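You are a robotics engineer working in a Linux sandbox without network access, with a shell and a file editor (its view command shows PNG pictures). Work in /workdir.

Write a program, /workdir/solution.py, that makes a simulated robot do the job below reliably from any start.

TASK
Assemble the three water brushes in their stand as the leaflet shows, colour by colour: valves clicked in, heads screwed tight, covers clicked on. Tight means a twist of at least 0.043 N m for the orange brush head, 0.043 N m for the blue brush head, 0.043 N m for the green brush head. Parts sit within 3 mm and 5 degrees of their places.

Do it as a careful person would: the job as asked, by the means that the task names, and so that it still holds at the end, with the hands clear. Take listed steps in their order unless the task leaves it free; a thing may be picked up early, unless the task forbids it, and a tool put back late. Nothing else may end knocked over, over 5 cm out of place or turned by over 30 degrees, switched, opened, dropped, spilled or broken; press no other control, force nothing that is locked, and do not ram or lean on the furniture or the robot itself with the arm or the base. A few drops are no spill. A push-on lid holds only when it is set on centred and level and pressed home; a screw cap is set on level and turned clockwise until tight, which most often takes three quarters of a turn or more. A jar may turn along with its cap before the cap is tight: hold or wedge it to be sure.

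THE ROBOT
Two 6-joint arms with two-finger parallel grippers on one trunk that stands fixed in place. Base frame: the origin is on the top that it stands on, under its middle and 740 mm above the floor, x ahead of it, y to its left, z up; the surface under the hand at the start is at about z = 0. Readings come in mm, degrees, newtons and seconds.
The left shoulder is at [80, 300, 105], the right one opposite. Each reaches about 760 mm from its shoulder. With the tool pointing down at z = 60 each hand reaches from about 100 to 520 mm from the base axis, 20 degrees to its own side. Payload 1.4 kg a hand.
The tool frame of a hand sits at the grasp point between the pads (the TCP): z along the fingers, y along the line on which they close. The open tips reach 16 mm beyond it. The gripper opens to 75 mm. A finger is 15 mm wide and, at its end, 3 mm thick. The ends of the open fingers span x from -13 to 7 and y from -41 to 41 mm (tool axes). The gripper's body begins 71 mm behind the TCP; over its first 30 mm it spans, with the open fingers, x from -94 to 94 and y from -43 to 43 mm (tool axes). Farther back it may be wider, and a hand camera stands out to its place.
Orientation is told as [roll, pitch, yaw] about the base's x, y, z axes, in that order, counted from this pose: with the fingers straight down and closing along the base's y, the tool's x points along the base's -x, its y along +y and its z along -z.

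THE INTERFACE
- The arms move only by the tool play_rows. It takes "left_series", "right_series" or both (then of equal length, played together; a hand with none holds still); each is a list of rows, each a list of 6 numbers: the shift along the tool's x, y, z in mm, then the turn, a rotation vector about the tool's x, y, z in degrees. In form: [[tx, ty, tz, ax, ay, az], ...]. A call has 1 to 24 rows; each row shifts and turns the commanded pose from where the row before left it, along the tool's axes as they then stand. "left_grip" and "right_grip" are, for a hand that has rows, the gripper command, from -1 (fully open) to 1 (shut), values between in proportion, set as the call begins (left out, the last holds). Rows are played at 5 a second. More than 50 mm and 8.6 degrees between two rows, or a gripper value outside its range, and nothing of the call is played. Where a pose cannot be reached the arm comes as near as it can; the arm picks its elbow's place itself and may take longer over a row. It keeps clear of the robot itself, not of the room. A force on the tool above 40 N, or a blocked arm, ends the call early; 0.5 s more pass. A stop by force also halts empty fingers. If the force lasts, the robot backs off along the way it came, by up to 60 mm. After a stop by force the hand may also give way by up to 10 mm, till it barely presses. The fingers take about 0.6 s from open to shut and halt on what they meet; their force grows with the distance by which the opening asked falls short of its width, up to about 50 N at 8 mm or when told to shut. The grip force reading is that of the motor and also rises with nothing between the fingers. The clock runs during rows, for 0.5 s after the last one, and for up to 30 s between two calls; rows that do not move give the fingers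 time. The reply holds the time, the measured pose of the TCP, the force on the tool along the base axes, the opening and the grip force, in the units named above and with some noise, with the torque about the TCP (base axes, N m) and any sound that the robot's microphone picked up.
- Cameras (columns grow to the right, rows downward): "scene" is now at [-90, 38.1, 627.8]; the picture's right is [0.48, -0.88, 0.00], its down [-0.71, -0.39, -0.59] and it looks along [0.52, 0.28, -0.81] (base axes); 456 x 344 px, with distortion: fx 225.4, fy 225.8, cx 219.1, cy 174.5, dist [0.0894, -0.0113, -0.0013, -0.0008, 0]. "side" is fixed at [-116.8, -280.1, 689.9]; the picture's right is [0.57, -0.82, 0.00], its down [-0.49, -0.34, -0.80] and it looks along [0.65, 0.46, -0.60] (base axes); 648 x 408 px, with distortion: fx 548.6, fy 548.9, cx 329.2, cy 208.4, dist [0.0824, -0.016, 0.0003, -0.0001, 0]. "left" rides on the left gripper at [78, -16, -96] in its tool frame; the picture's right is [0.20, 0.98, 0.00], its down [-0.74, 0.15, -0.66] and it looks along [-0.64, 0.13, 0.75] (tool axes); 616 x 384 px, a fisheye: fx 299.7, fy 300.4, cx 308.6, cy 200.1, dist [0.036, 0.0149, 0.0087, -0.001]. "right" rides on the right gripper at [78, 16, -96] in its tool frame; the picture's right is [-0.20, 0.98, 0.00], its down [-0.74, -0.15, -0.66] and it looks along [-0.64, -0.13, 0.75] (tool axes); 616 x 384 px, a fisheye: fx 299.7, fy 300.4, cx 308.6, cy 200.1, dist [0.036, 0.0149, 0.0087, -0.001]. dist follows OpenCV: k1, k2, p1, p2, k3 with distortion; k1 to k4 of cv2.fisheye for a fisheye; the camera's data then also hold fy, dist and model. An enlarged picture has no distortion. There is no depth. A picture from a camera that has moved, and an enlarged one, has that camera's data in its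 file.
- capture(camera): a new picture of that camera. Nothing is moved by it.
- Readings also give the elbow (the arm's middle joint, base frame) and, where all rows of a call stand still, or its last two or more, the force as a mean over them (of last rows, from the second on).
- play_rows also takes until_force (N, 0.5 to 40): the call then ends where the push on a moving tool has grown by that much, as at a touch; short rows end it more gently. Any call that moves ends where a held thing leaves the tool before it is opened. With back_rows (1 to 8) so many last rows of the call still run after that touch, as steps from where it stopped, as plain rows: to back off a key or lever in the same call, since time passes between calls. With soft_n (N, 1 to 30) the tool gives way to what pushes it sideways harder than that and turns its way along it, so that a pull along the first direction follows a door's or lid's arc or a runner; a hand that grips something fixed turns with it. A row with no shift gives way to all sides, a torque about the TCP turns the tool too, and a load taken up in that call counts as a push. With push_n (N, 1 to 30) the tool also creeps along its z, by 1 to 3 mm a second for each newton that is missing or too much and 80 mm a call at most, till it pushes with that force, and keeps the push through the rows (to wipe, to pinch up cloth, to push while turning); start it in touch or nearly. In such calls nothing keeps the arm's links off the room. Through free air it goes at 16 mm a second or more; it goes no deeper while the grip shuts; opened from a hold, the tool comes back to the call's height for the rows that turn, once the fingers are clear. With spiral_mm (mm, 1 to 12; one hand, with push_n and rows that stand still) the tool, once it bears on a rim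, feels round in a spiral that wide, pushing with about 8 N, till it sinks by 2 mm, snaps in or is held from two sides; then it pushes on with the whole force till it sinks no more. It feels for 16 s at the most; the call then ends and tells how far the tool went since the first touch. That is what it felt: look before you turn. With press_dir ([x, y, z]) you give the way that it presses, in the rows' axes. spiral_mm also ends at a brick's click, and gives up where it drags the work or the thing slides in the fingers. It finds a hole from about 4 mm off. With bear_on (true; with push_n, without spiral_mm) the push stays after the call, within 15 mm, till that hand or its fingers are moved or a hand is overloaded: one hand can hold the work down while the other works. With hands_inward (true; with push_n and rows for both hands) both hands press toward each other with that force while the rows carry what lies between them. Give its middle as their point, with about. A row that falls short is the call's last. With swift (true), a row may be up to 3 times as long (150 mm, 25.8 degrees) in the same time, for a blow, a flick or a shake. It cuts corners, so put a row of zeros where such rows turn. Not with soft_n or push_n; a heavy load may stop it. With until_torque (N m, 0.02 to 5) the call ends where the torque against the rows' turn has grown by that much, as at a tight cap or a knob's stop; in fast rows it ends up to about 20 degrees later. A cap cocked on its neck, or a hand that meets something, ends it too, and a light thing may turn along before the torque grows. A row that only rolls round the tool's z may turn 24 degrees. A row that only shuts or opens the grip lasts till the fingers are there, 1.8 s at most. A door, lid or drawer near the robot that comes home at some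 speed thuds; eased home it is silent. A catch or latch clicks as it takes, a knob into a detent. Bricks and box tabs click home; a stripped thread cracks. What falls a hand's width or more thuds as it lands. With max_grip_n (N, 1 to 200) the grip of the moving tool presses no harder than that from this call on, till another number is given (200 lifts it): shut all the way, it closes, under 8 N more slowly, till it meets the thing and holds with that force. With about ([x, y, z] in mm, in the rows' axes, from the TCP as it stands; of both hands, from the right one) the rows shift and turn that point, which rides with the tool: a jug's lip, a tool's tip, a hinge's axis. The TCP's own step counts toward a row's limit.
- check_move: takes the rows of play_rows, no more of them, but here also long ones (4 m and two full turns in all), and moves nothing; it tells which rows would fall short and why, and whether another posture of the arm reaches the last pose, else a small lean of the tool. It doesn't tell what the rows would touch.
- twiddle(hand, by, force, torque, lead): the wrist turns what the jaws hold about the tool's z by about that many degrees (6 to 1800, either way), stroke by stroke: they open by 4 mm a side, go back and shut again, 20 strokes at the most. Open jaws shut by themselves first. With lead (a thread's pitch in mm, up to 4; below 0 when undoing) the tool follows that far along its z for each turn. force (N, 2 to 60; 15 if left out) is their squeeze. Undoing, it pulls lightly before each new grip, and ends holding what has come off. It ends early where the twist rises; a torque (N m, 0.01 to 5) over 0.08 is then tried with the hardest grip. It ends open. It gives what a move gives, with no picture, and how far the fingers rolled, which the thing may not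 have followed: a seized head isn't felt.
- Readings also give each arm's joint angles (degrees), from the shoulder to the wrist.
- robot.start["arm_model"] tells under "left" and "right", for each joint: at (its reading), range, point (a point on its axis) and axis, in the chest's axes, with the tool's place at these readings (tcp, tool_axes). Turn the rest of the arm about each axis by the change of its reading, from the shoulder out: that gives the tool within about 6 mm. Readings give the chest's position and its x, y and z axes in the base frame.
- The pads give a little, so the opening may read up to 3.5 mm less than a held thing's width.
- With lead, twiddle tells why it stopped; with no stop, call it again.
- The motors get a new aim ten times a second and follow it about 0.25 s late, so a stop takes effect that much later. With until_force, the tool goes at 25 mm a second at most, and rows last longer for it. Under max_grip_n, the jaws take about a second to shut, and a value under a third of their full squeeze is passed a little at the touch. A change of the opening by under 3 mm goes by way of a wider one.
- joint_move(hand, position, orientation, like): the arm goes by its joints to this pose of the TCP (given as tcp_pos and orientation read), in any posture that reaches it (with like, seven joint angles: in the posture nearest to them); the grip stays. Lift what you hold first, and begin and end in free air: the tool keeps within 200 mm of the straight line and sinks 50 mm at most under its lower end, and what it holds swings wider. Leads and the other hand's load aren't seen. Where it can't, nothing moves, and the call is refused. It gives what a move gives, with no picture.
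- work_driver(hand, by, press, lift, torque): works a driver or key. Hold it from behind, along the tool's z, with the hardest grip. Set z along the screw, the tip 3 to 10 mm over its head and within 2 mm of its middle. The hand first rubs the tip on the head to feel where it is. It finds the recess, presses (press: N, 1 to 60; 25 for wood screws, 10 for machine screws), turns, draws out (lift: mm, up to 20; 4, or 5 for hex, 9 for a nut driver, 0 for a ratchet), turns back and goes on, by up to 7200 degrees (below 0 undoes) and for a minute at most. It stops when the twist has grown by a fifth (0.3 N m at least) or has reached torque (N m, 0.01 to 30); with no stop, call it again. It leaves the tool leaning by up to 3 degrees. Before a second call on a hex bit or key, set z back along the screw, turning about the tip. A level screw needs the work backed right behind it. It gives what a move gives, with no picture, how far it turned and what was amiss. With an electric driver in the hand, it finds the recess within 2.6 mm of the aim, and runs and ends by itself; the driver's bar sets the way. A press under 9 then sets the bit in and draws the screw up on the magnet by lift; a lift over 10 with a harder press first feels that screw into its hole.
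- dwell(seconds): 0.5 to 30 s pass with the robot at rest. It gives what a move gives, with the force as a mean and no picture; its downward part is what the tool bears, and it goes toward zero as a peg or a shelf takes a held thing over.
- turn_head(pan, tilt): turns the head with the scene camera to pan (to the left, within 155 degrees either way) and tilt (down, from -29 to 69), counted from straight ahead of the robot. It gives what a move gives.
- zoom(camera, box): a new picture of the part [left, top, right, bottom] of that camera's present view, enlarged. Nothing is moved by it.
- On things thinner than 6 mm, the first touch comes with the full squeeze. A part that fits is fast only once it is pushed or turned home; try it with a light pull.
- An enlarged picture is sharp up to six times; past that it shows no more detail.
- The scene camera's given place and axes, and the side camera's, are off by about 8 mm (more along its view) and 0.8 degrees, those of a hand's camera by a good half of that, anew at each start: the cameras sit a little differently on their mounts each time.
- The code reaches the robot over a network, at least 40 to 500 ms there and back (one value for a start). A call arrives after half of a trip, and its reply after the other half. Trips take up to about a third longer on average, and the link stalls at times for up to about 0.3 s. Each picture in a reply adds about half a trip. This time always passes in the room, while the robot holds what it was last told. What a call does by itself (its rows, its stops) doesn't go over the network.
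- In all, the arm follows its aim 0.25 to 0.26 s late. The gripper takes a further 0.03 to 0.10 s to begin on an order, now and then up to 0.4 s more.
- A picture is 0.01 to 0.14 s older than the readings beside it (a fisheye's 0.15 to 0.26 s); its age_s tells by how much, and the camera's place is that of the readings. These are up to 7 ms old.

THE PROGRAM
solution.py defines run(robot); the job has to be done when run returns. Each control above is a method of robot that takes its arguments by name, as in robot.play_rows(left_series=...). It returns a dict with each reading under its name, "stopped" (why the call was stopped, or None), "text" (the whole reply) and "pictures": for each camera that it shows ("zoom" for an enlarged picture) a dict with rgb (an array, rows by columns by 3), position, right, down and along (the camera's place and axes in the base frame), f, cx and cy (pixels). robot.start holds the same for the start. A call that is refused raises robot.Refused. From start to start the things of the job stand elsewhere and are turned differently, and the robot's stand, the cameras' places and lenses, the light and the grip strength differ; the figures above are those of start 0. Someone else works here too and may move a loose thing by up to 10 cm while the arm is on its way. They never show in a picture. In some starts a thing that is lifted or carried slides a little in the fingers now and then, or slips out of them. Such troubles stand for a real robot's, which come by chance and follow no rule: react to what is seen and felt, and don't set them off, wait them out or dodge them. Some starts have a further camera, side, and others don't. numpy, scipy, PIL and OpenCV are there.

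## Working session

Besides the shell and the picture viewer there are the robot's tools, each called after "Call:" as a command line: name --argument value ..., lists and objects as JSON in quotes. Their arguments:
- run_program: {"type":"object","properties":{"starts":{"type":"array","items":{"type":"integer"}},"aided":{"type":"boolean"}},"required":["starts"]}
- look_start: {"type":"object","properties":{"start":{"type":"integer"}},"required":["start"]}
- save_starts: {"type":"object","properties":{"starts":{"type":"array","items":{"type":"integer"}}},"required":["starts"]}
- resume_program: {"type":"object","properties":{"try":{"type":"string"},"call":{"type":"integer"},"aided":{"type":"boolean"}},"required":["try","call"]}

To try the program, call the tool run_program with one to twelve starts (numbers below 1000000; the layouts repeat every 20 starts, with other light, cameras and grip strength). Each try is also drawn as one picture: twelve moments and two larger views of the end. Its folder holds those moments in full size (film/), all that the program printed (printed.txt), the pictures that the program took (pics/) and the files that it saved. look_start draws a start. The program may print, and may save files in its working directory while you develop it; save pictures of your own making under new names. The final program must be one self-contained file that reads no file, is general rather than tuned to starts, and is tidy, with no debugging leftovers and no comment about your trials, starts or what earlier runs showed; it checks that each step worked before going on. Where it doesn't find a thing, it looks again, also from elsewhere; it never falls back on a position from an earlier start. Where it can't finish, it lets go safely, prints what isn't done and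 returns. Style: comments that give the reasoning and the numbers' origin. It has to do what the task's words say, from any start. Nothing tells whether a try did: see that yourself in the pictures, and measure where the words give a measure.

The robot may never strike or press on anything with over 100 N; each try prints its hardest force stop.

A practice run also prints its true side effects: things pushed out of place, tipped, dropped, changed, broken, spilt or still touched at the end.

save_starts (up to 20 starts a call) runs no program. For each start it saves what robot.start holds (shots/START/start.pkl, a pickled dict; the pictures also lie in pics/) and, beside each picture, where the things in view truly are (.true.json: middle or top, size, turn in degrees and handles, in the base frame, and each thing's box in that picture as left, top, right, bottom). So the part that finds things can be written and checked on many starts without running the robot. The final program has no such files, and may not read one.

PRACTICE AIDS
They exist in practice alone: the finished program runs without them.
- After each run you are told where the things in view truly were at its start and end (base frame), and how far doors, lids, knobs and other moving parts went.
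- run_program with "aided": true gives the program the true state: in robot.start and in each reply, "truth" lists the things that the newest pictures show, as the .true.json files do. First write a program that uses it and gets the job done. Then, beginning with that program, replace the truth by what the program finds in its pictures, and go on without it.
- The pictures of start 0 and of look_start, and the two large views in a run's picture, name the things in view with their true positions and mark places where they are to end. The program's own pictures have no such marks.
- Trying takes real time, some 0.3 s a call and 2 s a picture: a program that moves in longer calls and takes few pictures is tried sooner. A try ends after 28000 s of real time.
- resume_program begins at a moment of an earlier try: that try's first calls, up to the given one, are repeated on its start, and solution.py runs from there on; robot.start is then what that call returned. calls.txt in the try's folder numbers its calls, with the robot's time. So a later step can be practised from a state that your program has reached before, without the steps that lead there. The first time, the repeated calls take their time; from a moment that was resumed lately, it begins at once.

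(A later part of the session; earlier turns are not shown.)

```bash
cd /workdir; cat src/a_geom.py src/b_arm.py src/c_view.py
```

```text
import itertools
from contextlib import suppress
from dataclasses import dataclass

import cv2
import numpy as np
from scipy.ndimage import median_filter
from scipy.optimize import least_squares
from scipy.spatial import ConvexHull
from scipy.spatial.transform import Rotation

UP = np.array([0.0, 0.0, 1.0])
TOOL_DOWN = np.diag([-1.0, 1.0, -1.0])  # the tool's axes at roll = pitch = yaw = 0


class Trouble(Exception):
    """A step did not work; the message says what was seen or felt."""


class Stopped(Trouble):
    """The robot ended a move early."""


class Unseen(Trouble):
    """Something is not where it was, so the table has to be looked over again."""


def unit(v):
    v = np.asarray(v, float)
    return v / (np.linalg.norm(v, axis=-1, keepdims=True) + 1e-12)


def turn(degrees):
    """Rotation matrix of a rotation vector."""
    return cv2.Rodrigues(np.radians(np.asarray(degrees, float)))[0]


def turn_of(matrix):
    """Rotation vector of a rotation matrix, in degrees."""
    return Rotation.from_matrix(matrix).as_rotvec(degrees=True)


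def angle(a, b):
    return np.degrees(np.arccos(np.clip(unit(a) @ unit(b), -1, 1)))


def frame(position, axes=np.eye(3)):
    pose = np.eye(4)
    pose[:3, :3], pose[:3, 3] = axes, position
    return pose


def place(pose, points):
    return np.asarray(points, float) @ pose[:3, :3].T + pose[:3, 3]


def shifted(pose, by):
    return frame(pose[:3, 3] + by, pose[:3, :3])


def nudged(pose, step):
    """The pose shifted by step[:3] and turned about its own origin by step[3:], in outer axes."""
    return frame(pose[:3, 3] + step[:3], turn(step[3:]) @ pose[:3, :3])


def gap(goal, pose):
    """The step that nudges pose on to goal."""
    return np.r_[goal[:3, 3] - pose[:3, 3], turn_of(goal[:3, :3] @ pose[:3, :3].T)]


def tool_axes(heading, pitch, roll=0.0):
    """Fingers towards heading and pitch degrees below level; the camera is beneath at roll 0."""
    return turn([0, 0, heading]) @ turn([0, pitch - 90, 0]) @ TOOL_DOWN @ turn([0, 0, roll])


def along(position, axis):
    """A pose whose z is the given axis: all that a round part needs."""
    z = unit(axis)
    x = unit(np.cross(np.eye(3)[np.argmin(abs(z))], z))
    return frame(position, np.c_[x, np.cross(z, x), z])


def outside(excess):
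    """Distance to a box or cylinder, from how far each coordinate lies beyond it; below 0 inside."""
    return np.linalg.norm(np.maximum(excess, 0), axis=1) + np.minimum(excess.max(1), 0)


inverse = np.linalg.inv


# ---------------------------------------------------------------- the arm and its errors

JOINTS = [0, 1, 3, 4, 5, 6]  # of the seven readings the third stands for no joint
STIFFNESS = np.array([80, 80, 80, 10, 10, 10.0])  # N m per radian, measured by pressing on the stand
# With fewer mm than this of reach to spare, a quick change of reach leaves the hand centimetres off
# its readings for some seconds. There the reach is changed slowly, and not at all in going up and down.
STRETCHED = 33.0


class Arm:
    """The left arm as its motors read it, and as it truly stands.

    The difference is a fixed offset in each joint, sag in shoulder and elbow, and the camera's
    seat on its mount. At the start pose the hand's place reads true, so shift takes out again
    what these errors would move it by there.
    """

    def __init__(self, start, reply):
        model, chest = start["arm_model"]["left"], np.array(start["chest position"])
        self.zero = np.array(model["at"])[JOINTS]
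        self.low, self.high = np.array(model["range"])[JOINTS].T
        self.points = np.array(model["point"])[JOINTS] + chest
        self.axes = unit(np.array(model["axis"])[JOINTS])
        axes = Rotation.from_matrix(np.array(model["tool_axes"]).T).as_matrix()
        self.tool = frame(np.array(model["tcp"]) + chest, axes)
        self.mount = inverse(read_pose(reply)) @ camera_pose(reply["pictures"]["left"])
        # The errors before any picture is taken: six joint offsets (degrees; the first is only a
        # choice of frame, the wrist's make up most of the 2 to 6 that the data sheet admits), sag
        # of shoulder and elbow (degrees per N m), the camera's shift (mm) and turn (degrees).
        self.expected = np.r_[np.zeros(6), 0.0, 0.22, np.zeros(6)]
        self.doubt = np.diag(np.r_[0.01, 0.6, 0.6, 5, 5, 5, 0.1, 0.12, 4, 4, 4, 0.5, 0.5, 0.5] ** 2)
        self.errors, self.shift = self.expected.copy(), np.zeros(3)
        self.set_errors(self.errors)
        # Upper arm upright, forearm level, fingers down: from here the links' sizes are read.
        tool, points, _ = self.chain(np.array([0, 0, 90, 90, 90, 0]))
        self.square = points[:4]
        self.wrist_link = points[3, 2] - points[4, 2]
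        self.wrist_centre = place(inverse(tool), points[3] - self.wrist_link * UP)

    def chain(self, q):
        """The tool's pose, and a point on and the axis of each joint."""
        axes, shift, points, joint_axes = np.eye(3), np.zeros(3), [], []
        for point, axis, by in zip(self.points, self.axes, q - self.zero):
            points.append(axes @ point + shift)
            joint_axes.append(axes @ axis)
            axes = axes @ turn(axis * by)
            shift = points[-1] - axes @ point
        return frame(shift, axes) @ self.tool, np.array(points), np.array(joint_axes)

    def bent(self, q, errors=None):
        """True joint angles for read ones. The links' masses (kg) are guesses that the sag scales."""
        errors = self.errors if errors is None else errors
        tool, points, axes = self.chain(q)
        middles = np.vstack([(points[1:4] + points[2:5]) / 2, points[5], place(tool, [-40, 0, -90])])
        weights = 9.81e-3 * np.array([1.2, 1.0, 0.45, 0.4, 0.7])
        true = q + errors[:6]
        for j in (1, 2):
            moment = weights[j - 1:] @ (middles[j - 1:] - points[j])
            true[j] += errors[5 + j] * (moment[0] * axes[j, 1] - moment[1] * axes[j, 0])
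        return true

    def true_pose(self, q, errors=None):
        return shifted(self.chain(self.bent(q, errors))[0], self.shift)

    def set_errors(self, errors):
        """Takes on these errors, and gives the change of shift that goes with them."""
        self.errors = errors
        change = self.tool[:3, 3] - self.true_pose(self.zero)[:3, 3]
        self.shift = self.shift + change
        return change

    def camera(self, errors=None):
        """The camera's pose in the tool frame."""
        return nudged(self.mount, (self.errors if errors is None else errors)[8:])

    def closed_form(self, pose):
        """Joint angles for an arm whose three pitch axes are exactly parallel, elbow up."""
        base, shoulder, elbow, wrist = self.square
        fingers, centre = pose[:3, 2], place(pose, self.wrist_centre)
        bearing = np.arctan2(centre[1] - base[1], centre[0] - base[0])
        out, left = np.array([np.cos(bearing), np.sin(bearing), 0]), np.array([-np.sin(bearing), np.cos(bearing), 0])
        # In the arm's plane, as complex numbers: outward + i * upward.
        way = complex(fingers @ out, fingers[2])
        span = complex((centre - base) @ out - (shoulder - base)[0], centre[2] - shoulder[2])
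        span -= self.wrist_link * way / abs(way)
        upper, fore = (complex(v[0], v[2]) for v in (elbow - shoulder, wrist - elbow))
        cosine = (abs(span) ** 2 - abs(upper) ** 2 - abs(fore) ** 2) / (2 * abs(upper * fore))
        if abs(cosine) > 1:
            return None
        bend = np.arccos(cosine)
        lean = -np.angle(span / (abs(upper) + abs(fore) * np.exp(-1j * bend)) / upper)
        fold = bend + np.angle(fore / upper)
        yaw_axis = unit(np.cross(left, fingers))
        q = np.degrees([-bearing, lean, fold + np.pi / 2, np.angle(np.exp(-1j * (lean + fold)) / way),
                        np.arccos(np.clip(-fingers @ left, -1, 1)),
                        np.arctan2(yaw_axis @ pose[:3, 1], yaw_axis @ pose[:3, 0])])
        return q

    def solve(self, pose):
        """Joint angles at which the chain has this pose; None if it is too far away."""
        q = self.closed_form(pose)
        again = None if q is None else self.closed_form(self.chain(q)[0])
        return None if again is None else 2 * q - again

    def reach(self, pose, slack=-5):
        """Read joint angles that truly put the tool there and keep slack degrees from the stops."""
        true = self.solve(shifted(pose, -self.shift))
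        if true is None:
            return None
        q = true - self.errors[:6]
        q = q + true - self.bent(q)
        return q if self.slack(q) > slack else None

    def spare(self, q):
        """The reach left, in mm. The arm is 516 mm long, and straight when the elbow reads 14 degrees.

        A shift outward uses up as much reach. With one inward, the hand stops following its readings
        at about 0.4 times the shift from full stretch, as its camera shows.
        """
        bend = np.radians(max(q[2] + self.errors[2] - 14, 0))
        return 516 * (1 - np.cos(bend / 2)) - max(self.shift[0], -0.4 * self.shift[0])

    def slack(self, q):
        """Degrees to the nearest joint stop, or mm of reach to spare."""
        return min((q - self.low).min(), (self.high - q).min(), self.spare(q))

    def clearance(self, q, balls):
        """How far balls (x, y, z, radius) keep from the robot's base plate, mast, foot and upper arm.

        The sizes are those at which the robot's own guard holds the hand back, as check_move tells.
        """
        foot, shoulder, elbow = self.chain(q)[1][:3]
        distances = [outside(balls[:, [0, 2]] - [110, 56])]
        for a, b, radius in ((0 * UP, 600 * UP, 65), (foot * [1, 1, 0], foot + 45 * UP, 66), (shoulder, elbow, 50)):
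            share = np.clip((balls[:, :3] - a) @ (b - a) / ((b - a) @ (b - a)), 0, 1)
            distances.append(np.linalg.norm(balls[:, :3] - a - share[:, None] * (b - a), axis=1) - radius)
        return (np.min(distances, 0) - balls[:, 3]).min()

    def pressing(self, q, point, force):
        """The angles to ask for so that, standing at q, this point of the tool pushes with force."""
        tool, points, axes = self.chain(self.bent(q))
        torques = np.cross(axes, place(tool, point) - points) @ force / 1000
        return q + np.degrees(torques / STIFFNESS)

    def way_back(self, q, way):
        """This way for the tool to leave q, bent so as to keep a stretched arm's reach as it is.

        It is not bent sideways, for then a finger would sweep into what stands between the two.
        """
        tool, points, _ = self.chain(q)
        outward = unit(points[3] - points[1])
        bend = -(way @ outward) * outward * (self.spare(q) < STRETCHED)
        return way + bend - (bend @ tool[:3, 1]) * tool[:3, 1]

    def bearing(self, point):
        return np.degrees(np.arctan2(*(point - self.points[0])[1::-1]))


def read_pose(reply):
    axes = Rotation.from_euler("xyz", reply["left_orientation"], degrees=True).as_matrix()
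    return frame(reply["left_tcp_pos"], axes @ TOOL_DOWN)


def camera_pose(picture):
    axes = np.c_[picture["right"], picture["down"], picture["along"]]
    return frame(picture["position"], Rotation.from_matrix(axes).as_matrix())


# ---------------------------------------------------------------- pictures and edges

BLURS = 0.62 / 0.7 ** np.arange(11)  # in pixels: the steps in which a search narrows in


def finger_corners(opening, side):
    """One finger in the tool frame: a plate that widens and thickens towards its root."""
    return np.array([[x, side * (opening / 2 + y), z] for x, y, z in (
        (7, 0, 16), (7, 3, 16), (-4.3, 0, 16), (-4.3, 3, 16), (7, 7.8, -11.3), (-52, 0, -38),
        (7, 0, -60), (7, 23, -45), (7, 26, -60), (-94, 0, -55), (-94, 26, -55))], float)


class View:
    """A picture and where its camera truly stood; for the hand's camera also where the hand was."""

    def __init__(self, picture, pose, tool=np.eye(4), opening=None):
        self.rgb, self.pose, self.tool = picture["rgb"], pose, tool
        self.size = np.array(self.rgb.shape[1::-1])
        self.focal = np.array([picture["f"], picture.get("fy", picture["f"])])
        self.centre = np.array([picture["cx"], picture["cy"]])
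        self.fisheye = picture["dist"] if picture.get("model") == "fisheye" else None
        self.pixels = cv2.GaussianBlur(self.rgb.astype(np.float32), (0, 0), 0.7)
        self.fields, self.hand = {}, []
        if opening is not None:
            palm = [[x, y, z] for x in (7, -94) for y in (-65, 65) for z in (-60, -90)]
            fingers = [finger_corners(opening, side) for side in (-1, 1)]
            solids = [palm] + [f[:7] for f in fingers] + [f[4:] for f in fingers]
            self.hand = [ConvexHull(corners).equations for corners in solids]

    @property
    def eye(self):
        return self.pose[:3, 3]

    def project(self, points):
        p = (np.asarray(points, float) - self.eye) @ self.pose[:3, :3]
        if self.fisheye is None:
            return p[..., :2] / np.maximum(p[..., 2:], 1.0) * self.focal + self.centre
        radius = np.hypot(p[..., :1], p[..., 1:2]) + 1e-9
        return p[..., :2] / radius * self.warp(np.arctan2(radius, p[..., 2:])) * self.focal + self.centre

    def warp(self, theta):
        return theta * np.polyval(np.r_[self.fisheye[::-1], 1.0], theta * theta)

    def ray(self, pixels):
        p = (np.asarray(pixels, float) - self.centre) / self.focal
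        if self.fisheye is not None:
            thetas, radius = np.linspace(0, 1.45, 300), np.linalg.norm(p, axis=-1, keepdims=True) + 1e-9
            p = p / radius * np.tan(np.interp(radius, self.warp(thetas), thetas))
        return unit(np.concatenate([p, np.ones_like(p[..., :1])], -1)) @ self.pose[:3, :3].T

    def on_level(self, pixels, height):
        ray = self.ray(pixels)
        return self.eye + ray * (height - self.eye[2]) / np.minimum(ray[..., 2:], -1e-3)

    def box(self, points, margin):
        """The square to enlarge for these points and margin mm round them, by six times at most."""
        uv = self.project(points)
        spare = margin * self.focal[0] / np.linalg.norm(points - self.eye, axis=1).min()
        half = np.clip(np.ptp(uv, axis=0).max() / 2 + spare, self.size[0] / 12, self.size[1] / 2 - 2)
        middle = np.clip((uv.min(0) + uv.max(0)) / 2, half, self.size - half)
        return [int(x) for x in np.r_[middle - half, middle + half]]

    def shows(self, points):
        """Which points lie in the picture and are not behind the hand, or within 0.7 mm of that."""
        uv = self.project(points)
        shown = ((uv > 3) & (uv < self.size - 4)).all(-1)
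        points, eye = place(inverse(self.tool), points), place(inverse(self.tool), self.eye)
        for faces in self.hand:
            # The sight line, from 0 at the point to 1 at the eye, is cut down to what is inside all faces.
            out, rate = points @ faces[:, :3].T + faces[:, 3] - 0.7, (eye - points) @ faces[:, :3].T
            cut = -out / (rate + 1e-9)
            shown &= np.where(rate < 0, cut, 0).max(1).clip(0) > np.where(rate >= 0, cut, 1).min(1).clip(max=1)
        return shown

    def match(self, uv, normals, blur):
        """How well edges of the picture run through these pixels across these normals, from 0 to 1."""
        if not self.fields:
            tones = shade_blind(cv2.GaussianBlur(self.pixels, (0, 0), 0.8))
            gx, gy = cv2.Sobel(tones, -1, 1, 0), cv2.Sobel(tones, -1, 0, 1)
            # Edge directions as doubled angles, so that dark-to-light and light-to-dark agree.
            field = np.dstack([(gx * gx - gy * gy).sum(2), 2 * (gx * gy).sum(2)])
            strength = np.linalg.norm(field, axis=2)
            # Measured against the strongest edge near by, a faint edge counts nearly as a bold one.
            self.fields[0] = field / (cv2.dilate(strength, np.ones((5, 5))) + 0.02)[..., None]
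        if blur not in self.fields:
            self.fields[blur] = cv2.GaussianBlur(self.fields[0], (0, 0), blur)
        found = cv2.remap(self.fields[blur], uv.astype(np.float32), None, cv2.INTER_LINEAR)
        found *= np.c_[normals[:, 0] ** 2 - normals[:, 1] ** 2, 2 * normals.prod(1)].astype(np.float32)
        return np.sqrt(np.maximum(found[..., 0] + found[..., 1], 0))

    def edges(self, uv, normals, reach):
        """For each point the distance along its normal to an edge, and whether that is a clear one."""
        steps = np.arange(-reach - 1, reach + 1.01, 0.5)
        profile = 0
        for aside in (-2, -1, 0, 1, 2):  # five lines side by side average the grain out
            at = (uv + aside * normals[:, ::-1] * [1, -1])[:, None] + steps[:, None] * normals[:, None]
            profile = profile + cv2.remap(self.pixels, at.astype(np.float32), None, cv2.INTER_CUBIC,
                                          borderMode=cv2.BORDER_REPLICATE) / 5
        tones, steps = shade_blind(profile), steps[2:-2]
        contrast = np.linalg.norm(tones[:, 3:-1] - tones[:, 1:-3], axis=2)
        # The edge is chosen by contrast but placed by plain slope, which favours neither side.
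        slope = np.linalg.norm(profile[:, 2:] - profile[:, :-2], axis=2)
        peak = (slope[:, 1:-1] >= slope[:, :-2]) & (slope[:, 1:-1] >= slope[:, 2:])
        best = np.argmax(peak * np.sqrt(contrast) * np.exp(-(steps / reach) ** 2), axis=1)
        row = np.arange(len(uv))
        before, top, after = (slope[row, best + k] for k in range(3))
        distance = steps[best] + 0.25 * (before - after) / np.minimum(before - 2 * top + after, -1e-6)
        return distance, peak[row, best] & (contrast[row, best] > 0.02)


def shade_blind(pixels):
    """Log colours with brightness halved: shadows and highlights then count for less than hue."""
    tones = np.log(np.maximum(pixels, 0) + 20)
    return tones - 0.5 * tones.mean(-1, keepdims=True)


class Fit:
    """A shape's pose, found by pulling its outline on to the edges in a view.

    spread is the covariance of the guess (a step as in nudged). Results: pose, its covariance
    spread, and support, the share of the outline in view that lies on an edge.
    """

    def __init__(self, view, shape, guess, spread, hidden=None):
        self.view, self.shape, self.hidden, self.guess = view, shape, hidden, guess
        self.root = np.linalg.cholesky(spread + 1e-9 * np.eye(6))
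        self.pose, self.spread, self.support = guess, spread, 0.0
        state = self.search()
        for window in (4, 3, 2, 2):
            uv, normals, motion, weight = self.trace(state)
            if weight.sum() < 8:
                self.support = 0.0
                return
            slope = np.einsum("nk,nks->ns", normals, motion)
            miss, clear = view.edges(uv, normals, window)
            step = np.zeros(6)
            for _ in range(5):
                # Neighbouring points err alike, so each counts as good to a pixel only.
                trust = weight * clear / (1 + ((miss - slope @ step) * 4 / window) ** 2)
                normal = slope.T @ (trust[:, None] * slope) + np.eye(6)
                step = np.linalg.solve(normal, slope.T @ (trust * miss) - state)
            state = state + step
            self.support = np.average(clear & (abs(miss - slope @ step) < 1.2), weights=weight)
        self.pose, self.spread = nudged(guess, self.root @ state), self.root @ inverse(normal) @ self.root.T

    def trace(self, state):
        """The visible outline's pixels and normals, how they move with the state, and their weights."""
        pose, view = nudged(self.guess, self.root @ state), self.view
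        points, tangents, visible = self.shape.outline(pose, view.eye)
        visible = visible & view.shows(points)
        if self.hidden is not None:
            visible &= ~self.hidden(points, view.eye)
        points, arms = points[visible], points[visible] - pose[:3, 3]
        uv = view.project(points)
        way = (view.project(points + 0.1 * tangents[visible]) - uv) * 10
        moves = [0.1 * axis for axis in np.eye(3)] + [np.radians(0.1) * np.cross(axis, arms) for axis in np.eye(3)]
        motion = np.stack([view.project(points + move) - uv for move in moves], 2) * 10 @ self.root
        # Points that crowd closer than four pixels share one vote.
        return uv, unit(way)[:, ::-1] * [-1, 1], motion, np.minimum(np.linalg.norm(way, axis=1) / 4, 1)

    def search(self):
        """Tries poses all over the spread on blurred edges, then narrows in round the best ones."""
        random = np.random.default_rng(0)
        states, origin, level = random.normal(size=(3000, 6)) * np.linspace(0, 1.6, 3000)[:, None], np.zeros(6), None
        while True:
            uv, normals, motion, weight = self.trace(origin)
            if weight.sum() < 8:
                return np.zeros(6)
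            few = np.searchsorted(np.cumsum(weight), (np.arange(160) + 0.5) / 160 * weight.sum())
            uv, normals, motion = uv[few], normals[few], motion[few]
            slope = np.einsum("nk,nks->ns", normals, motion)
            swing = slope.T @ slope / len(few)  # how far, in pixels squared, a change of state moves the outline
            level = np.abs(BLURS - max(np.sqrt(np.trace(swing)) / 5, 2.5)).argmin() if level is None else level - 1
            moved = uv + ((states - origin) @ motion.reshape(-1, 6).T).reshape(len(states), -1, 2)
            score = self.view.match(moved, normals, BLURS[level]).mean(1) - 0.003 * (states ** 2).sum(1)
            states, best = states[np.argsort(-score)[:600]], []
            if level == 0:
                return states[0]
            while len(states) and len(best) < 12:  # the twelve best that differ by more than the blur
                best.append(states[0])
                states = states[((states - best[-1]) @ swing * (states - best[-1])).sum(1) > BLURS[level] ** 2]
            scatter = np.linalg.cholesky(inverse(3 * swing / BLURS[level] ** 2 + 4 * np.eye(6)))
            states = np.vstack([best, np.tile(best, (120, 1)) + random.normal(size=(120 * len(best), 6)) @ scatter.T])
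            if BLURS[level] < 2.2:
                origin = best[0]


def spread_of(mm, degrees, axes=np.eye(3), lever=np.zeros(3)):
    """Covariance of a pose that may shift along axes and turn about a point lever from its origin."""
    effect = np.kron(np.eye(2), axes)
    effect[:3, 3:] = np.radians(np.cross(lever, axes.T).T)
    return effect @ np.diag(np.r_[np.ones(3) * mm, np.ones(3) * degrees] ** 2) @ effect.T
```

```bash
cd /workdir; cat src/d_shapes.py src/e_calib.py src/f_hand.py
```

```text
# ---------------------------------------------------------------- the kit's shapes
# All sizes are in mm and were measured in enlarged pictures of the kit.

COLOURS = ("orange", "blue", "green")


class Stand:
    """A wooden block on a black plate. Its frame: middle of the top, y towards the labels."""

    LENGTH, WIDTH, BLOCK, HEIGHT, PITCH, HOLE, LABEL = 184.0, 44.0, 31.3, 40.0, 65.0, 7.6, 15.5
    PLATE = (200.0, 70.0)
    HOLES = np.array([[-PITCH, 0, 0], [0, 0, 0], [PITCH, 0, 0]])

    def __init__(self):
        edges = [self.rectangle([0, 0, 0], self.LENGTH, self.WIDTH, 3, False),
                 self.rectangle([0, 0, -self.BLOCK], self.LENGTH, self.WIDTH, 4, True)]
        around = np.linspace(0, 2 * np.pi, 24, endpoint=False)
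        radial = np.c_[np.cos(around), np.sin(around), 0 * around]
        for hole in self.HOLES:
            edges.append(np.c_[hole + self.HOLE * radial, 2 * np.cross(UP, radial), 0 * radial + UP])
            edges.append(self.rectangle(hole + [0, self.LABEL, 0.3], 28, 8, 2.5, False))
        self.points, self.tangents, self.faces = np.split(np.vstack(edges), 3, axis=1)

    @staticmethod
    def rectangle(middle, length, width, spacing, on_walls):
        rows = []
        for way, out, size, depth in (([1, 0, 0], [0, 1, 0], length, width), ([0, 1, 0], [1, 0, 0], width, length)):
            for side in (np.array(out), -np.array(out)):
                for s in np.linspace(-1, 1, int(size / spacing)) * (size / 2 - 1.5):
                    rows.append(np.r_[middle + side * depth / 2 + s * np.array(way), spacing * np.array(way),
                                      side if on_walls else UP])
        return np.array(rows)

    def outline(self, pose, eye):
        points, axes = place(pose, self.points), pose[:3, :3]
        return points, self.tangents @ axes.T, (unit(eye - points) * (self.faces @ axes.T)).sum(1) > 0.12

    def blocks(self, points, eye):
        """Whether the block stands between points and eye, all in the stand's own frame."""
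        corners = np.array([[-self.LENGTH / 2, -self.WIDTH / 2, -self.HEIGHT], [self.LENGTH / 2, self.WIDTH / 2, 0.5]])
        cuts = np.sort((corners[:, None] - points) / (eye - points + 1e-9), axis=0)
        return cuts[0].max(1).clip(0) < cuts[1].min(1).clip(max=1)


class Round:
    """A turned part. Its frame: middle of the end that goes down, z up along its axis.

    sides are (from, to, radius, radius) pieces of its wall. rings are (height, radius) edges
    round it; the ones in mouths are openings in its top.
    """

    def __init__(self, sides, rings, mouths=()):
        self.sides = np.array(sides, float)
        self.length, self.radius = self.sides[:, 1].max(), self.sides[:, 2:].max()
        self.flanks = np.array([[a + s * (b - a), ra + s * (rb - ra), (rb - ra) / (b - a), side]
                                for a, b, ra, rb in sides for side in (-1, 1) if b - a > 1.5
                                for s in (np.arange(int((b - a) / 0.8)) + 1) / (int((b - a) / 0.8) + 1)])
        self.rings = np.array([[h, r, t, (h, r) in mouths] for h, r in list(rings) + list(mouths)
                               for t in np.linspace(0, 2 * np.pi, int(8 * r), endpoint=False)])

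    def outline(self, pose, eye):
        eye = place(inverse(pose), eye)
        bearing, off_axis = np.arctan2(eye[1], eye[0]), np.hypot(eye[0], eye[1]) + 1e-6
        h, r, taper, side = self.flanks.T
        grazing = (r + taper * (eye[2] - h)) / off_axis
        t = bearing + side * np.arccos(np.clip(grazing, -1, 1))
        flank = np.c_[r * np.cos(t), r * np.sin(t), h], 0.8 * np.c_[taper * np.cos(t), taper * np.sin(t), 1 + 0 * t]
        h, r, t, mouth = self.rings.T
        ring = np.c_[r * np.cos(t), r * np.sin(t), h], 0.8 * np.c_[-np.sin(t), np.cos(t), 0 * t]
        points, tangents = np.vstack([flank[0], ring[0]]), np.vstack([flank[1], ring[1]])
        visible = ~self.blocks(points, eye, -0.08)
        visible[:len(grazing)] &= abs(grazing) < 0.9
        visible[len(grazing):] = np.where(mouth, eye[2] > h + 0.2 * off_axis, visible[len(grazing):])
        return place(pose, points), tangents @ pose[:3, :3].T, visible

    def blocks(self, points, eye, margin):
        """Whether the part stands between points and eye, all in the part's own frame."""
        way = eye - points
        way[:, 2] += 1e-6
        nearest = -(points[:, :2] * way[:, :2]).sum(1) / ((way[:, :2] ** 2).sum(1) + 1e-9)
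        blocked = np.zeros(len(points), bool)
        for a, b, ra, rb in self.sides:
            ends = np.sort([(h - points[:, 2]) / way[:, 2] for h in (a - margin, b + margin)], axis=0)
            ends = np.clip(ends, 0, 1)
            at = points + np.clip(nearest, *ends)[:, None] * way
            inside = np.hypot(at[:, 0], at[:, 1]) < np.interp(at[:, 2], [a, b], [ra, rb]) + margin
            blocked |= inside & (ends[1] > ends[0])
        return blocked


class Fingers:
    """The outline of the wide open fingertips, in the tool frame."""

    def __init__(self, opening):
        outer = [(7, 3.35, 14), (7, 7.75, -11.3), (7, 14.7, -28)]
        inner = [(6.5, 0.1, 16), (-4.25, 0.1, 16), (-27.2, 0.1, -10)]
        rows = []
        for side, line in itertools.product((-1, 1), (outer, inner)):
            line = (np.array(line) + [0, opening / 2, 0]) * [1, side, 1]
            for a, b in zip(line, line[1:]):
                rows += [np.r_[a + s * (b - a), (b - a) / 20] for s in np.linspace(0.12, 0.88, 16)]
        self.points, self.tangents = np.split(np.array(rows), 2, axis=1)

    def outline(self, pose, eye):
        return place(pose, self.points), self.tangents @ pose[:3, :3].T, np.ones(len(self.points), bool)


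def head_shape(knee, nozzle, root, belly, length):
    """A collar, a dark ferrule that narrows from knee to nozzle, and a tuft of bristles."""
    tuft = 48.1 + np.array([0, 0.26, 0.66, 1]) * (length - 48.1)
    return Round([(0, 23, 8.2, 8.2), (23, 23.7, 8.2, 7.5), (23.7, knee, 6, 6), (knee, 48.1, 6, nozzle),
                  (*tuft[:2], root, belly), (*tuft[1:3], belly, 0.57 * belly), (*tuft[2:], 0.57 * belly, 0.2)],
                 [(0, 8.2), (20.6, 8.2), (23.7, 6), (48.1, root)])


HEADS = {"orange": head_shape(34.7, 2.3, 1.7, 1.77, 60.4), "blue": head_shape(33.9, 2.75, 2.3, 2.47, 63.4),
         "green": head_shape(33.2, 3.2, 3.1, 3.37, 66.5)}
STAND = Stand()


@dataclass(eq=False)
class Kind:
    """What is alike in the three colours. Places along a part count from its foot, the end that goes down."""

    name: str
    shape: Round
    paint: tuple     # its coloured stretch: from, to, radius
    width: float     # the opening that the gripper reads on it
    standing: tuple  # gripped standing: the lower fingertip corner's place, and how far short of the axis
    lying: float     # gripped lying: the place of the fingertip corner nearest to the foot
    catch: float     # the foot's height above the stand's top when it is caught on a rim,
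    rest: float      # when it is merely set on,
    home: float      # and when it is fast
    fit: float       # how far off centre it is still felt into place
    feel: float      # N: the push for that, so light that it doesn't swing in the fingers
    push: float      # N: the push to plan for in putting it on


# A lying barrel is gripped between its neck and the posts of its cradle, which end at 85 mm. A
# valve is gripped above its flange, and a head or cover low down, where it is steadiest.
BARREL = Kind("barrel", Round([(0, 84, 7.57, 7.57), (84, 95.6, 7.5, 7.5), (95.6, 96, 7.5, 7.1),
                               (96, 103.5, 5.6, 5.6), (103.5, 104, 5.6, 5.1)],
                              [(0.6, 7.57), (45.4, 7.57), (79.7, 7.57), (84, 7.57), (95.6, 7.5), (96, 5.6), (103.5, 5.6)],
                              [(103.5, 3.72)]),
              paint=(45.4, 96, 7.5), width=13.7, standing=(75, 5), lying=90.5,
              catch=0, rest=-32, home=-32, fit=1.5, feel=1.5, push=6)
VALVE = Kind("valve", Round([(0, 2, 2.43, 3.39), (2, 12.1, 3.39, 3.39), (12.1, 14.3, 5.33, 5.33),
                             (14.3, 23, 4.07, 4.07), (23, 24, 4.07, 3.03)],
                            [(0, 2.43), (12.1, 5.33), (14.3, 5.33), (14.3, 4.07), (23, 4.07), (24, 3.03)]),
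             paint=(0, 24, 4.1), width=6.8, standing=(17, 2.5), lying=16,
             catch=70.6, rest=67, home=60, fit=1.1, feel=2.5, push=19)
HEAD = Kind("head", None, paint=(0, 23.7, 8.2), width=15.2, standing=(6, 5), lying=7,
            catch=74.3, rest=68.3, home=64, fit=1.4, feel=2.5, push=4)
COVER = Kind("cover", Round([(0, 47.3, 8.5, 8.5), (47.3, 48.1, 8.5, 7.6)], [(0.1, 8.5), (43.7, 8.5), (48.1, 7.6)]),
             paint=(0, 48, 8.5), width=15.6, standing=(14, 5), lying=18,
             catch=97, rest=89, home=87.7, fit=1.8, feel=1.5, push=13)
KINDS = (BARREL, VALVE, HEAD, COVER)  # in the leaflet's order


# ---------------------------------------------------------------- calibration on the stand

def seat_camera(hand):
    """Finds how the camera sits on the hand, from where it sees the open fingertips."""
    arm, tool = hand.arm, hand.pose
    view = hand.zoom(place(tool, [[7, side * hand.opening / 2, 0] for side in (-1, 1)]), 15)
    view.hand = []
    lever = view.eye - tool[:3, 3]
    fit = Fit(view, Fingers(hand.opening), view.tool, spread_of(4, 0.5, lever=lever))
    if fit.support < 0.6:
        return False
    arm.errors[8:] = arm.expected[8:] = gap(inverse(fit.pose) @ view.pose, arm.mount)
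    effect = np.kron(np.eye(2), tool[:3, :3].T)
    effect[:3, 3:] = tool[:3, :3].T @ np.radians(np.cross(np.eye(3), lever).T)
    arm.doubt[8:, 8:] = effect @ (fit.spread + spread_of(0.3, 0.2)) @ effect.T
    return True


def calibrate(arm, sightings, stand):
    """Sets the arm's errors so that all sightings of the stand agree, and gives the stand's pose.

    A sighting is (read joint angles, the camera's pose, a Fit of the stand from there).
    """
    measured = []
    for q, camera, fit in sightings:
        # Play in the joints moves the camera by about 0.5 mm and 0.12 degrees from pose to pose.
        spread = fit.spread + spread_of(0.5, 0.12, lever=camera[:3, 3] - fit.pose[:3, 3])
        measured.append((q, camera, fit.pose, inverse(np.linalg.cholesky(spread))))

    trust = inverse(np.linalg.cholesky(arm.doubt))

    def misses(x):
        errors, pose = x[:14], nudged(stand, np.r_[x[14:17], 0, 0, x[17]])
        rows = [weight @ gap(camera @ inverse(arm.true_pose(q, errors) @ arm.camera(errors)) @ pose, seen)
                for q, camera, seen, weight in measured]
        return np.concatenate(rows + [trust @ (errors - arm.expected), x[14:] / 30])

    best = least_squares(misses, np.r_[arm.errors, np.zeros(4)], loss="soft_l1", f_scale=2.0, max_nfev=15)
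    change = arm.set_errors(best.x[:14])
    return nudged(stand, np.r_[best.x[14:17] + change, 0, 0, best.x[17]])


# ---------------------------------------------------------------- moving the hand

def hand_balls(opening, mount):
    """Balls (x, y, z, radius) that cover fingers, palm, wrist and camera, in the tool frame."""
    rows = []
    for side in (-1, 1):
        corners = finger_corners(opening, side)
        for a, b in ((0, 2), (1, 3), (0, 6), (1, 4), (4, 7), (7, 8), (2, 5), (5, 9), (3, 10), (8, 10), (4, 10), (0, 9)):
            steps = 2 + int(np.linalg.norm(corners[a] - corners[b]) / 7)
            rows += [np.r_[p, 0] for p in np.linspace(corners[a], corners[b], steps)]
    rows += [[x, y, -72, 12] for x in np.linspace(-84, -3, 6) for y in np.linspace(-40, 40, 5)]
    rows += [[-44, 0, z, 48] for z in (-115, -155, -195)]
    # The camera is a 24 mm cube behind its lens, on a stalk.
    rows += [np.r_[place(mount, [x, y, z]), 5] for x in (-9, 9) for y in (-9, 9) for z in (-21, -3)]
    rows += [[x, -12, -108, 9] for x in (10, 25, 40, 55, 70)]
    return np.array(rows, float)


EASE = np.array([11, 7.8, 5.4, 3.6, 2.4, 1.5, 0.9, 0.5, 0.25, 0.1, 0]) / 15  # share of a run-up left after each row


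class Hand:
    """The left hand.

    aim is the pose the motors were last told, in their own reckoning, and lead how far it has to lie
    ahead of where they are to end. goal is the true pose last asked for, force the push asked for there.
    held is the thing in the fingers, or None, and hold its pose in the tool frame.
    """

    def __init__(self, robot):
        # The start's own reading is some tenths of a mm off its picture, so a new pair is taken.
        self.first = dict(robot.dwell(seconds=0.5), pictures=robot.capture(camera="left")["pictures"])
        self.robot, self.arm, self.heard = robot, Arm(robot.start, self.first), ""
        self.note(self.first)
        self.aim, self.lead = read_pose(self.first), np.zeros(6)
        self.goal, self.force, self.held, self.hold = self.pose, 0.0, None, None

    def note(self, reply):
        self.reply, self.opening = reply, reply["left_opening"]
        self.heard += " ".join(line for line in reply["text"].splitlines() if line.startswith("heard"))
        exact = self.arm.solve(read_pose(reply))
        self.q = np.array(reply["left_joint angles"])[JOINTS] if exact is None else exact

    @property
    def pose(self):
        return self.arm.true_pose(self.q)

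    @property
    def foot(self):
        """The middle of the held thing's lower end, in the tool frame."""
        return self.hold[:3, 3]

    def balls(self):
        """Balls that cover the hand as it is now, with what it holds."""
        balls = hand_balls(self.opening, self.arm.mount)
        if self.held is None:
            return balls
        heights = np.linspace(self.held.shape.radius, self.held.shape.length - 3, 10)[:, None]
        return np.vstack([balls, np.c_[place(self.hold, heights * UP), np.full(10, self.held.shape.radius)]])

    def view(self, picture):
        # The camera's place is told with more digits than the tool's, so the angles come from it.
        exact = self.arm.solve(camera_pose(picture) @ inverse(self.arm.mount))
        self.q = self.q if exact is None else exact
        return View(picture, self.pose @ self.arm.camera(), self.pose, self.opening)

    def look(self):
        return self.view(self.robot.capture(camera="left")["pictures"]["left"])

    def zoom(self, points, margin):
        box = View(self.first["pictures"]["left"], self.pose @ self.arm.camera()).box(points, margin)
        return self.view(self.robot.zoom(camera="left", box=box)["pictures"]["zoom"])

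    def angles(self, pose):
        q = self.arm.reach(pose)
        if q is None:
            raise Trouble("the arm does not reach there")
        return q

    def aim_for(self, q):
        return nudged(self.arm.chain(q)[0], self.lead)

    def spaced(self, aims, pace):
        """Rows of at most pace mm and 8 degrees from the present aim through these."""
        rows = [self.aim]
        for aim in aims:
            start, step = rows[-1], gap(aim, rows[-1])
            count = int(max(np.linalg.norm(step[:3]) / pace, np.linalg.norm(step[3:]) / 8)) + 1
            rows += [nudged(start, step * (k + 1) / count) for k in range(count)]
        return rows[1:]

    def play(self, aims, **options):
        """Takes the aim through these poses, a row each. A stop ends it, and raises Stopped."""
        for first in range(0, len(aims), 24):
            rows, reached = [], self.aim
            for aim in aims[first:first + 24]:
                step = inverse(reached) @ aim
                # The robot rounds shifts to 0.1 mm; unless that is done here too, the two aims drift apart.
                shift, by = step[:3, 3].round(1), turn_of(step[:3, :3]).round(2)
                rows.append(np.r_[shift, by].tolist())
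                reached = reached @ frame(shift, turn(by))
            reply = self.robot.play_rows(left_series=rows, **options)
            self.aim = reached
            self.note(reply)
            if reply["stopped"] or "out of reach" in reply["text"]:
                self.settle()
                raise Stopped(f"the arm stopped ({reply['stopped'] or 'out of reach'})")

    def settle(self):
        """Takes off any push and makes the aim known again, which after a stop may be anywhere within 20 mm.

        Rows count from the last aim; only a move by the joints names its pose outright.
        """
        q = np.clip(self.q, self.arm.low + 1, self.arm.high - 1)
        self.aim, self.lead, self.goal, self.force = self.arm.chain(q)[0], np.zeros(6), self.pose, 0.0
        orientation = Rotation.from_matrix(self.aim[:3, :3] @ TOOL_DOWN).as_euler("xyz", degrees=True)
        # It is refused right at the robot's own body, where the guard has drawn the aim back to about here.
        with suppress(self.robot.Refused):
            self.note(self.robot.joint_move(hand="left", position=self.aim[:3, 3].tolist(),
                                            orientation=orientation.tolist(), like=np.insert(q, 2, 0).tolist()))

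    def grip(self, opening):
        self.play([self.aim] * 2, left_grip=float(np.clip(1 - opening / 37.5, -1, 1)))

    def check_grip(self, thing):
        # A skew grip reads up to 4 mm more, a barrel held by its neck 4 mm less.
        if not 0.6 * thing.kind.width < self.opening < thing.kind.width + 5:
            raise Trouble(f"the fingers stand at {self.opening:.0f} mm, not on it")

    def shut(self, thing):
        self.grip(0)
        self.check_grip(thing)
        self.held, self.hold = thing, hold_after(self.pose, thing.pose)

    def let_go(self, thing):
        self.grip(jaws(thing))
        self.held = self.hold = None

    def follow(self, path):
        """Goes through these read joint angles, and comes to rest."""
        steps = [self.q]
        for q in path:
            before, after = (min(self.arm.spare(end), STRETCHED) for end in (steps[-1], q))
            steps += list(np.linspace(steps[-1], q, 2 + int(abs(after - before) / 1.2))[1:])
        aims = self.spaced([self.aim_for(q) for q in steps[1:]], 35)
        self.play(aims + aims[-1:] * (4 if after < STRETCHED else 1))
        self.goal, self.force = self.arm.true_pose(path[-1]), 0.0
        # The hand lags by 7 mm at most. Beyond that the robot's guard has moved the aim without a word.
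        if np.linalg.norm(gap(self.aim, read_pose(self.reply))[:3]) > 10:
            self.settle()

    def rise(self, mm):
        self.follow(rising(self.arm, self.q)[1:round(mm / 8) + 1])

    def arrive(self, goal, point, within, tries, back=UP):
        """Brings a point of the tool to where goal puts it, within (level, upright) mm.

        Small steps make the joints stick and jump by millimetres, but a run-up from 15 mm back that
        eases out ends alike each time, to about 0.5 mm. So the run-up is repeated with a better aim.
        """
        q = self.angles(goal)
        run_up = 15 * self.arm.way_back(q, back)
        if self.arm.reach(shifted(goal, run_up), 2) is None:
            run_up = self.arm.true_pose(rising(self.arm, q)[2])[:3, 3] - goal[:3, 3]
        for attempt in range(tries):
            aim = self.aim_for(q)
            rise = self.spaced([shifted(aim, run_up)], 6)
            self.play(rise + rise[-1:] * 2 + [shifted(aim, run_up * left) for left in EASE])
            self.goal, self.force = goal, 0.0
            miss = place(goal, point) - place(self.pose, point)
            if np.hypot(*miss[:2]) < within[0] and abs(miss[2]) < within[1]:
                return
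            lag = gap(aim, read_pose(self.reply))
            # Friction and sag make for 7 mm at most: aiming farther would only press on something in the way.
            if np.linalg.norm(lag[:3]) > 10:
                raise Trouble("the hand is held up on its way down")
            self.lead += (0.6 if attempt else 0.9) * (lag - self.lead)

    def press(self, point, *stretches, **options):
        """Goes through (goal, force, rows) stretches while a point of the tool pushes straight down.

        The joints are springs, so a force is asked for by aiming as far beyond the goal as they
        give under it. Unlike a plain push downward, that does not skid sideways.
        """
        aims = []
        for goal, force, rows in stretches:
            start = self.goal @ frame(point)
            step = gap(goal @ frame(point), start)
            for share in np.arange(1, rows + 1) / rows:
                q = self.angles(nudged(start, share * step) @ frame(-point))
                aims.append(self.aim_for(self.arm.pressing(q, point, -(self.force + share * (force - self.force)) * UP)))
            self.goal, self.force = goal, force
        self.play(self.spaced(aims + aims[-1:], 30), **options)

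    def wiggle(self, point, tug, heading):
        """Keeps goal and push, and tugs a point of the tool to and fro with tug N along three level lines."""
        q = self.angles(self.goal)
        forces = [tug * share * turn([0, 0, heading + line])[:, 0] - self.force * UP
                  for line in (0, 60, 120) for share in (0.6, 1, 0.6, 0, -0.6, -1, -0.6, 0)]
        self.play(self.spaced([self.aim_for(self.arm.pressing(q, point, force)) for force in forces], 45))
```

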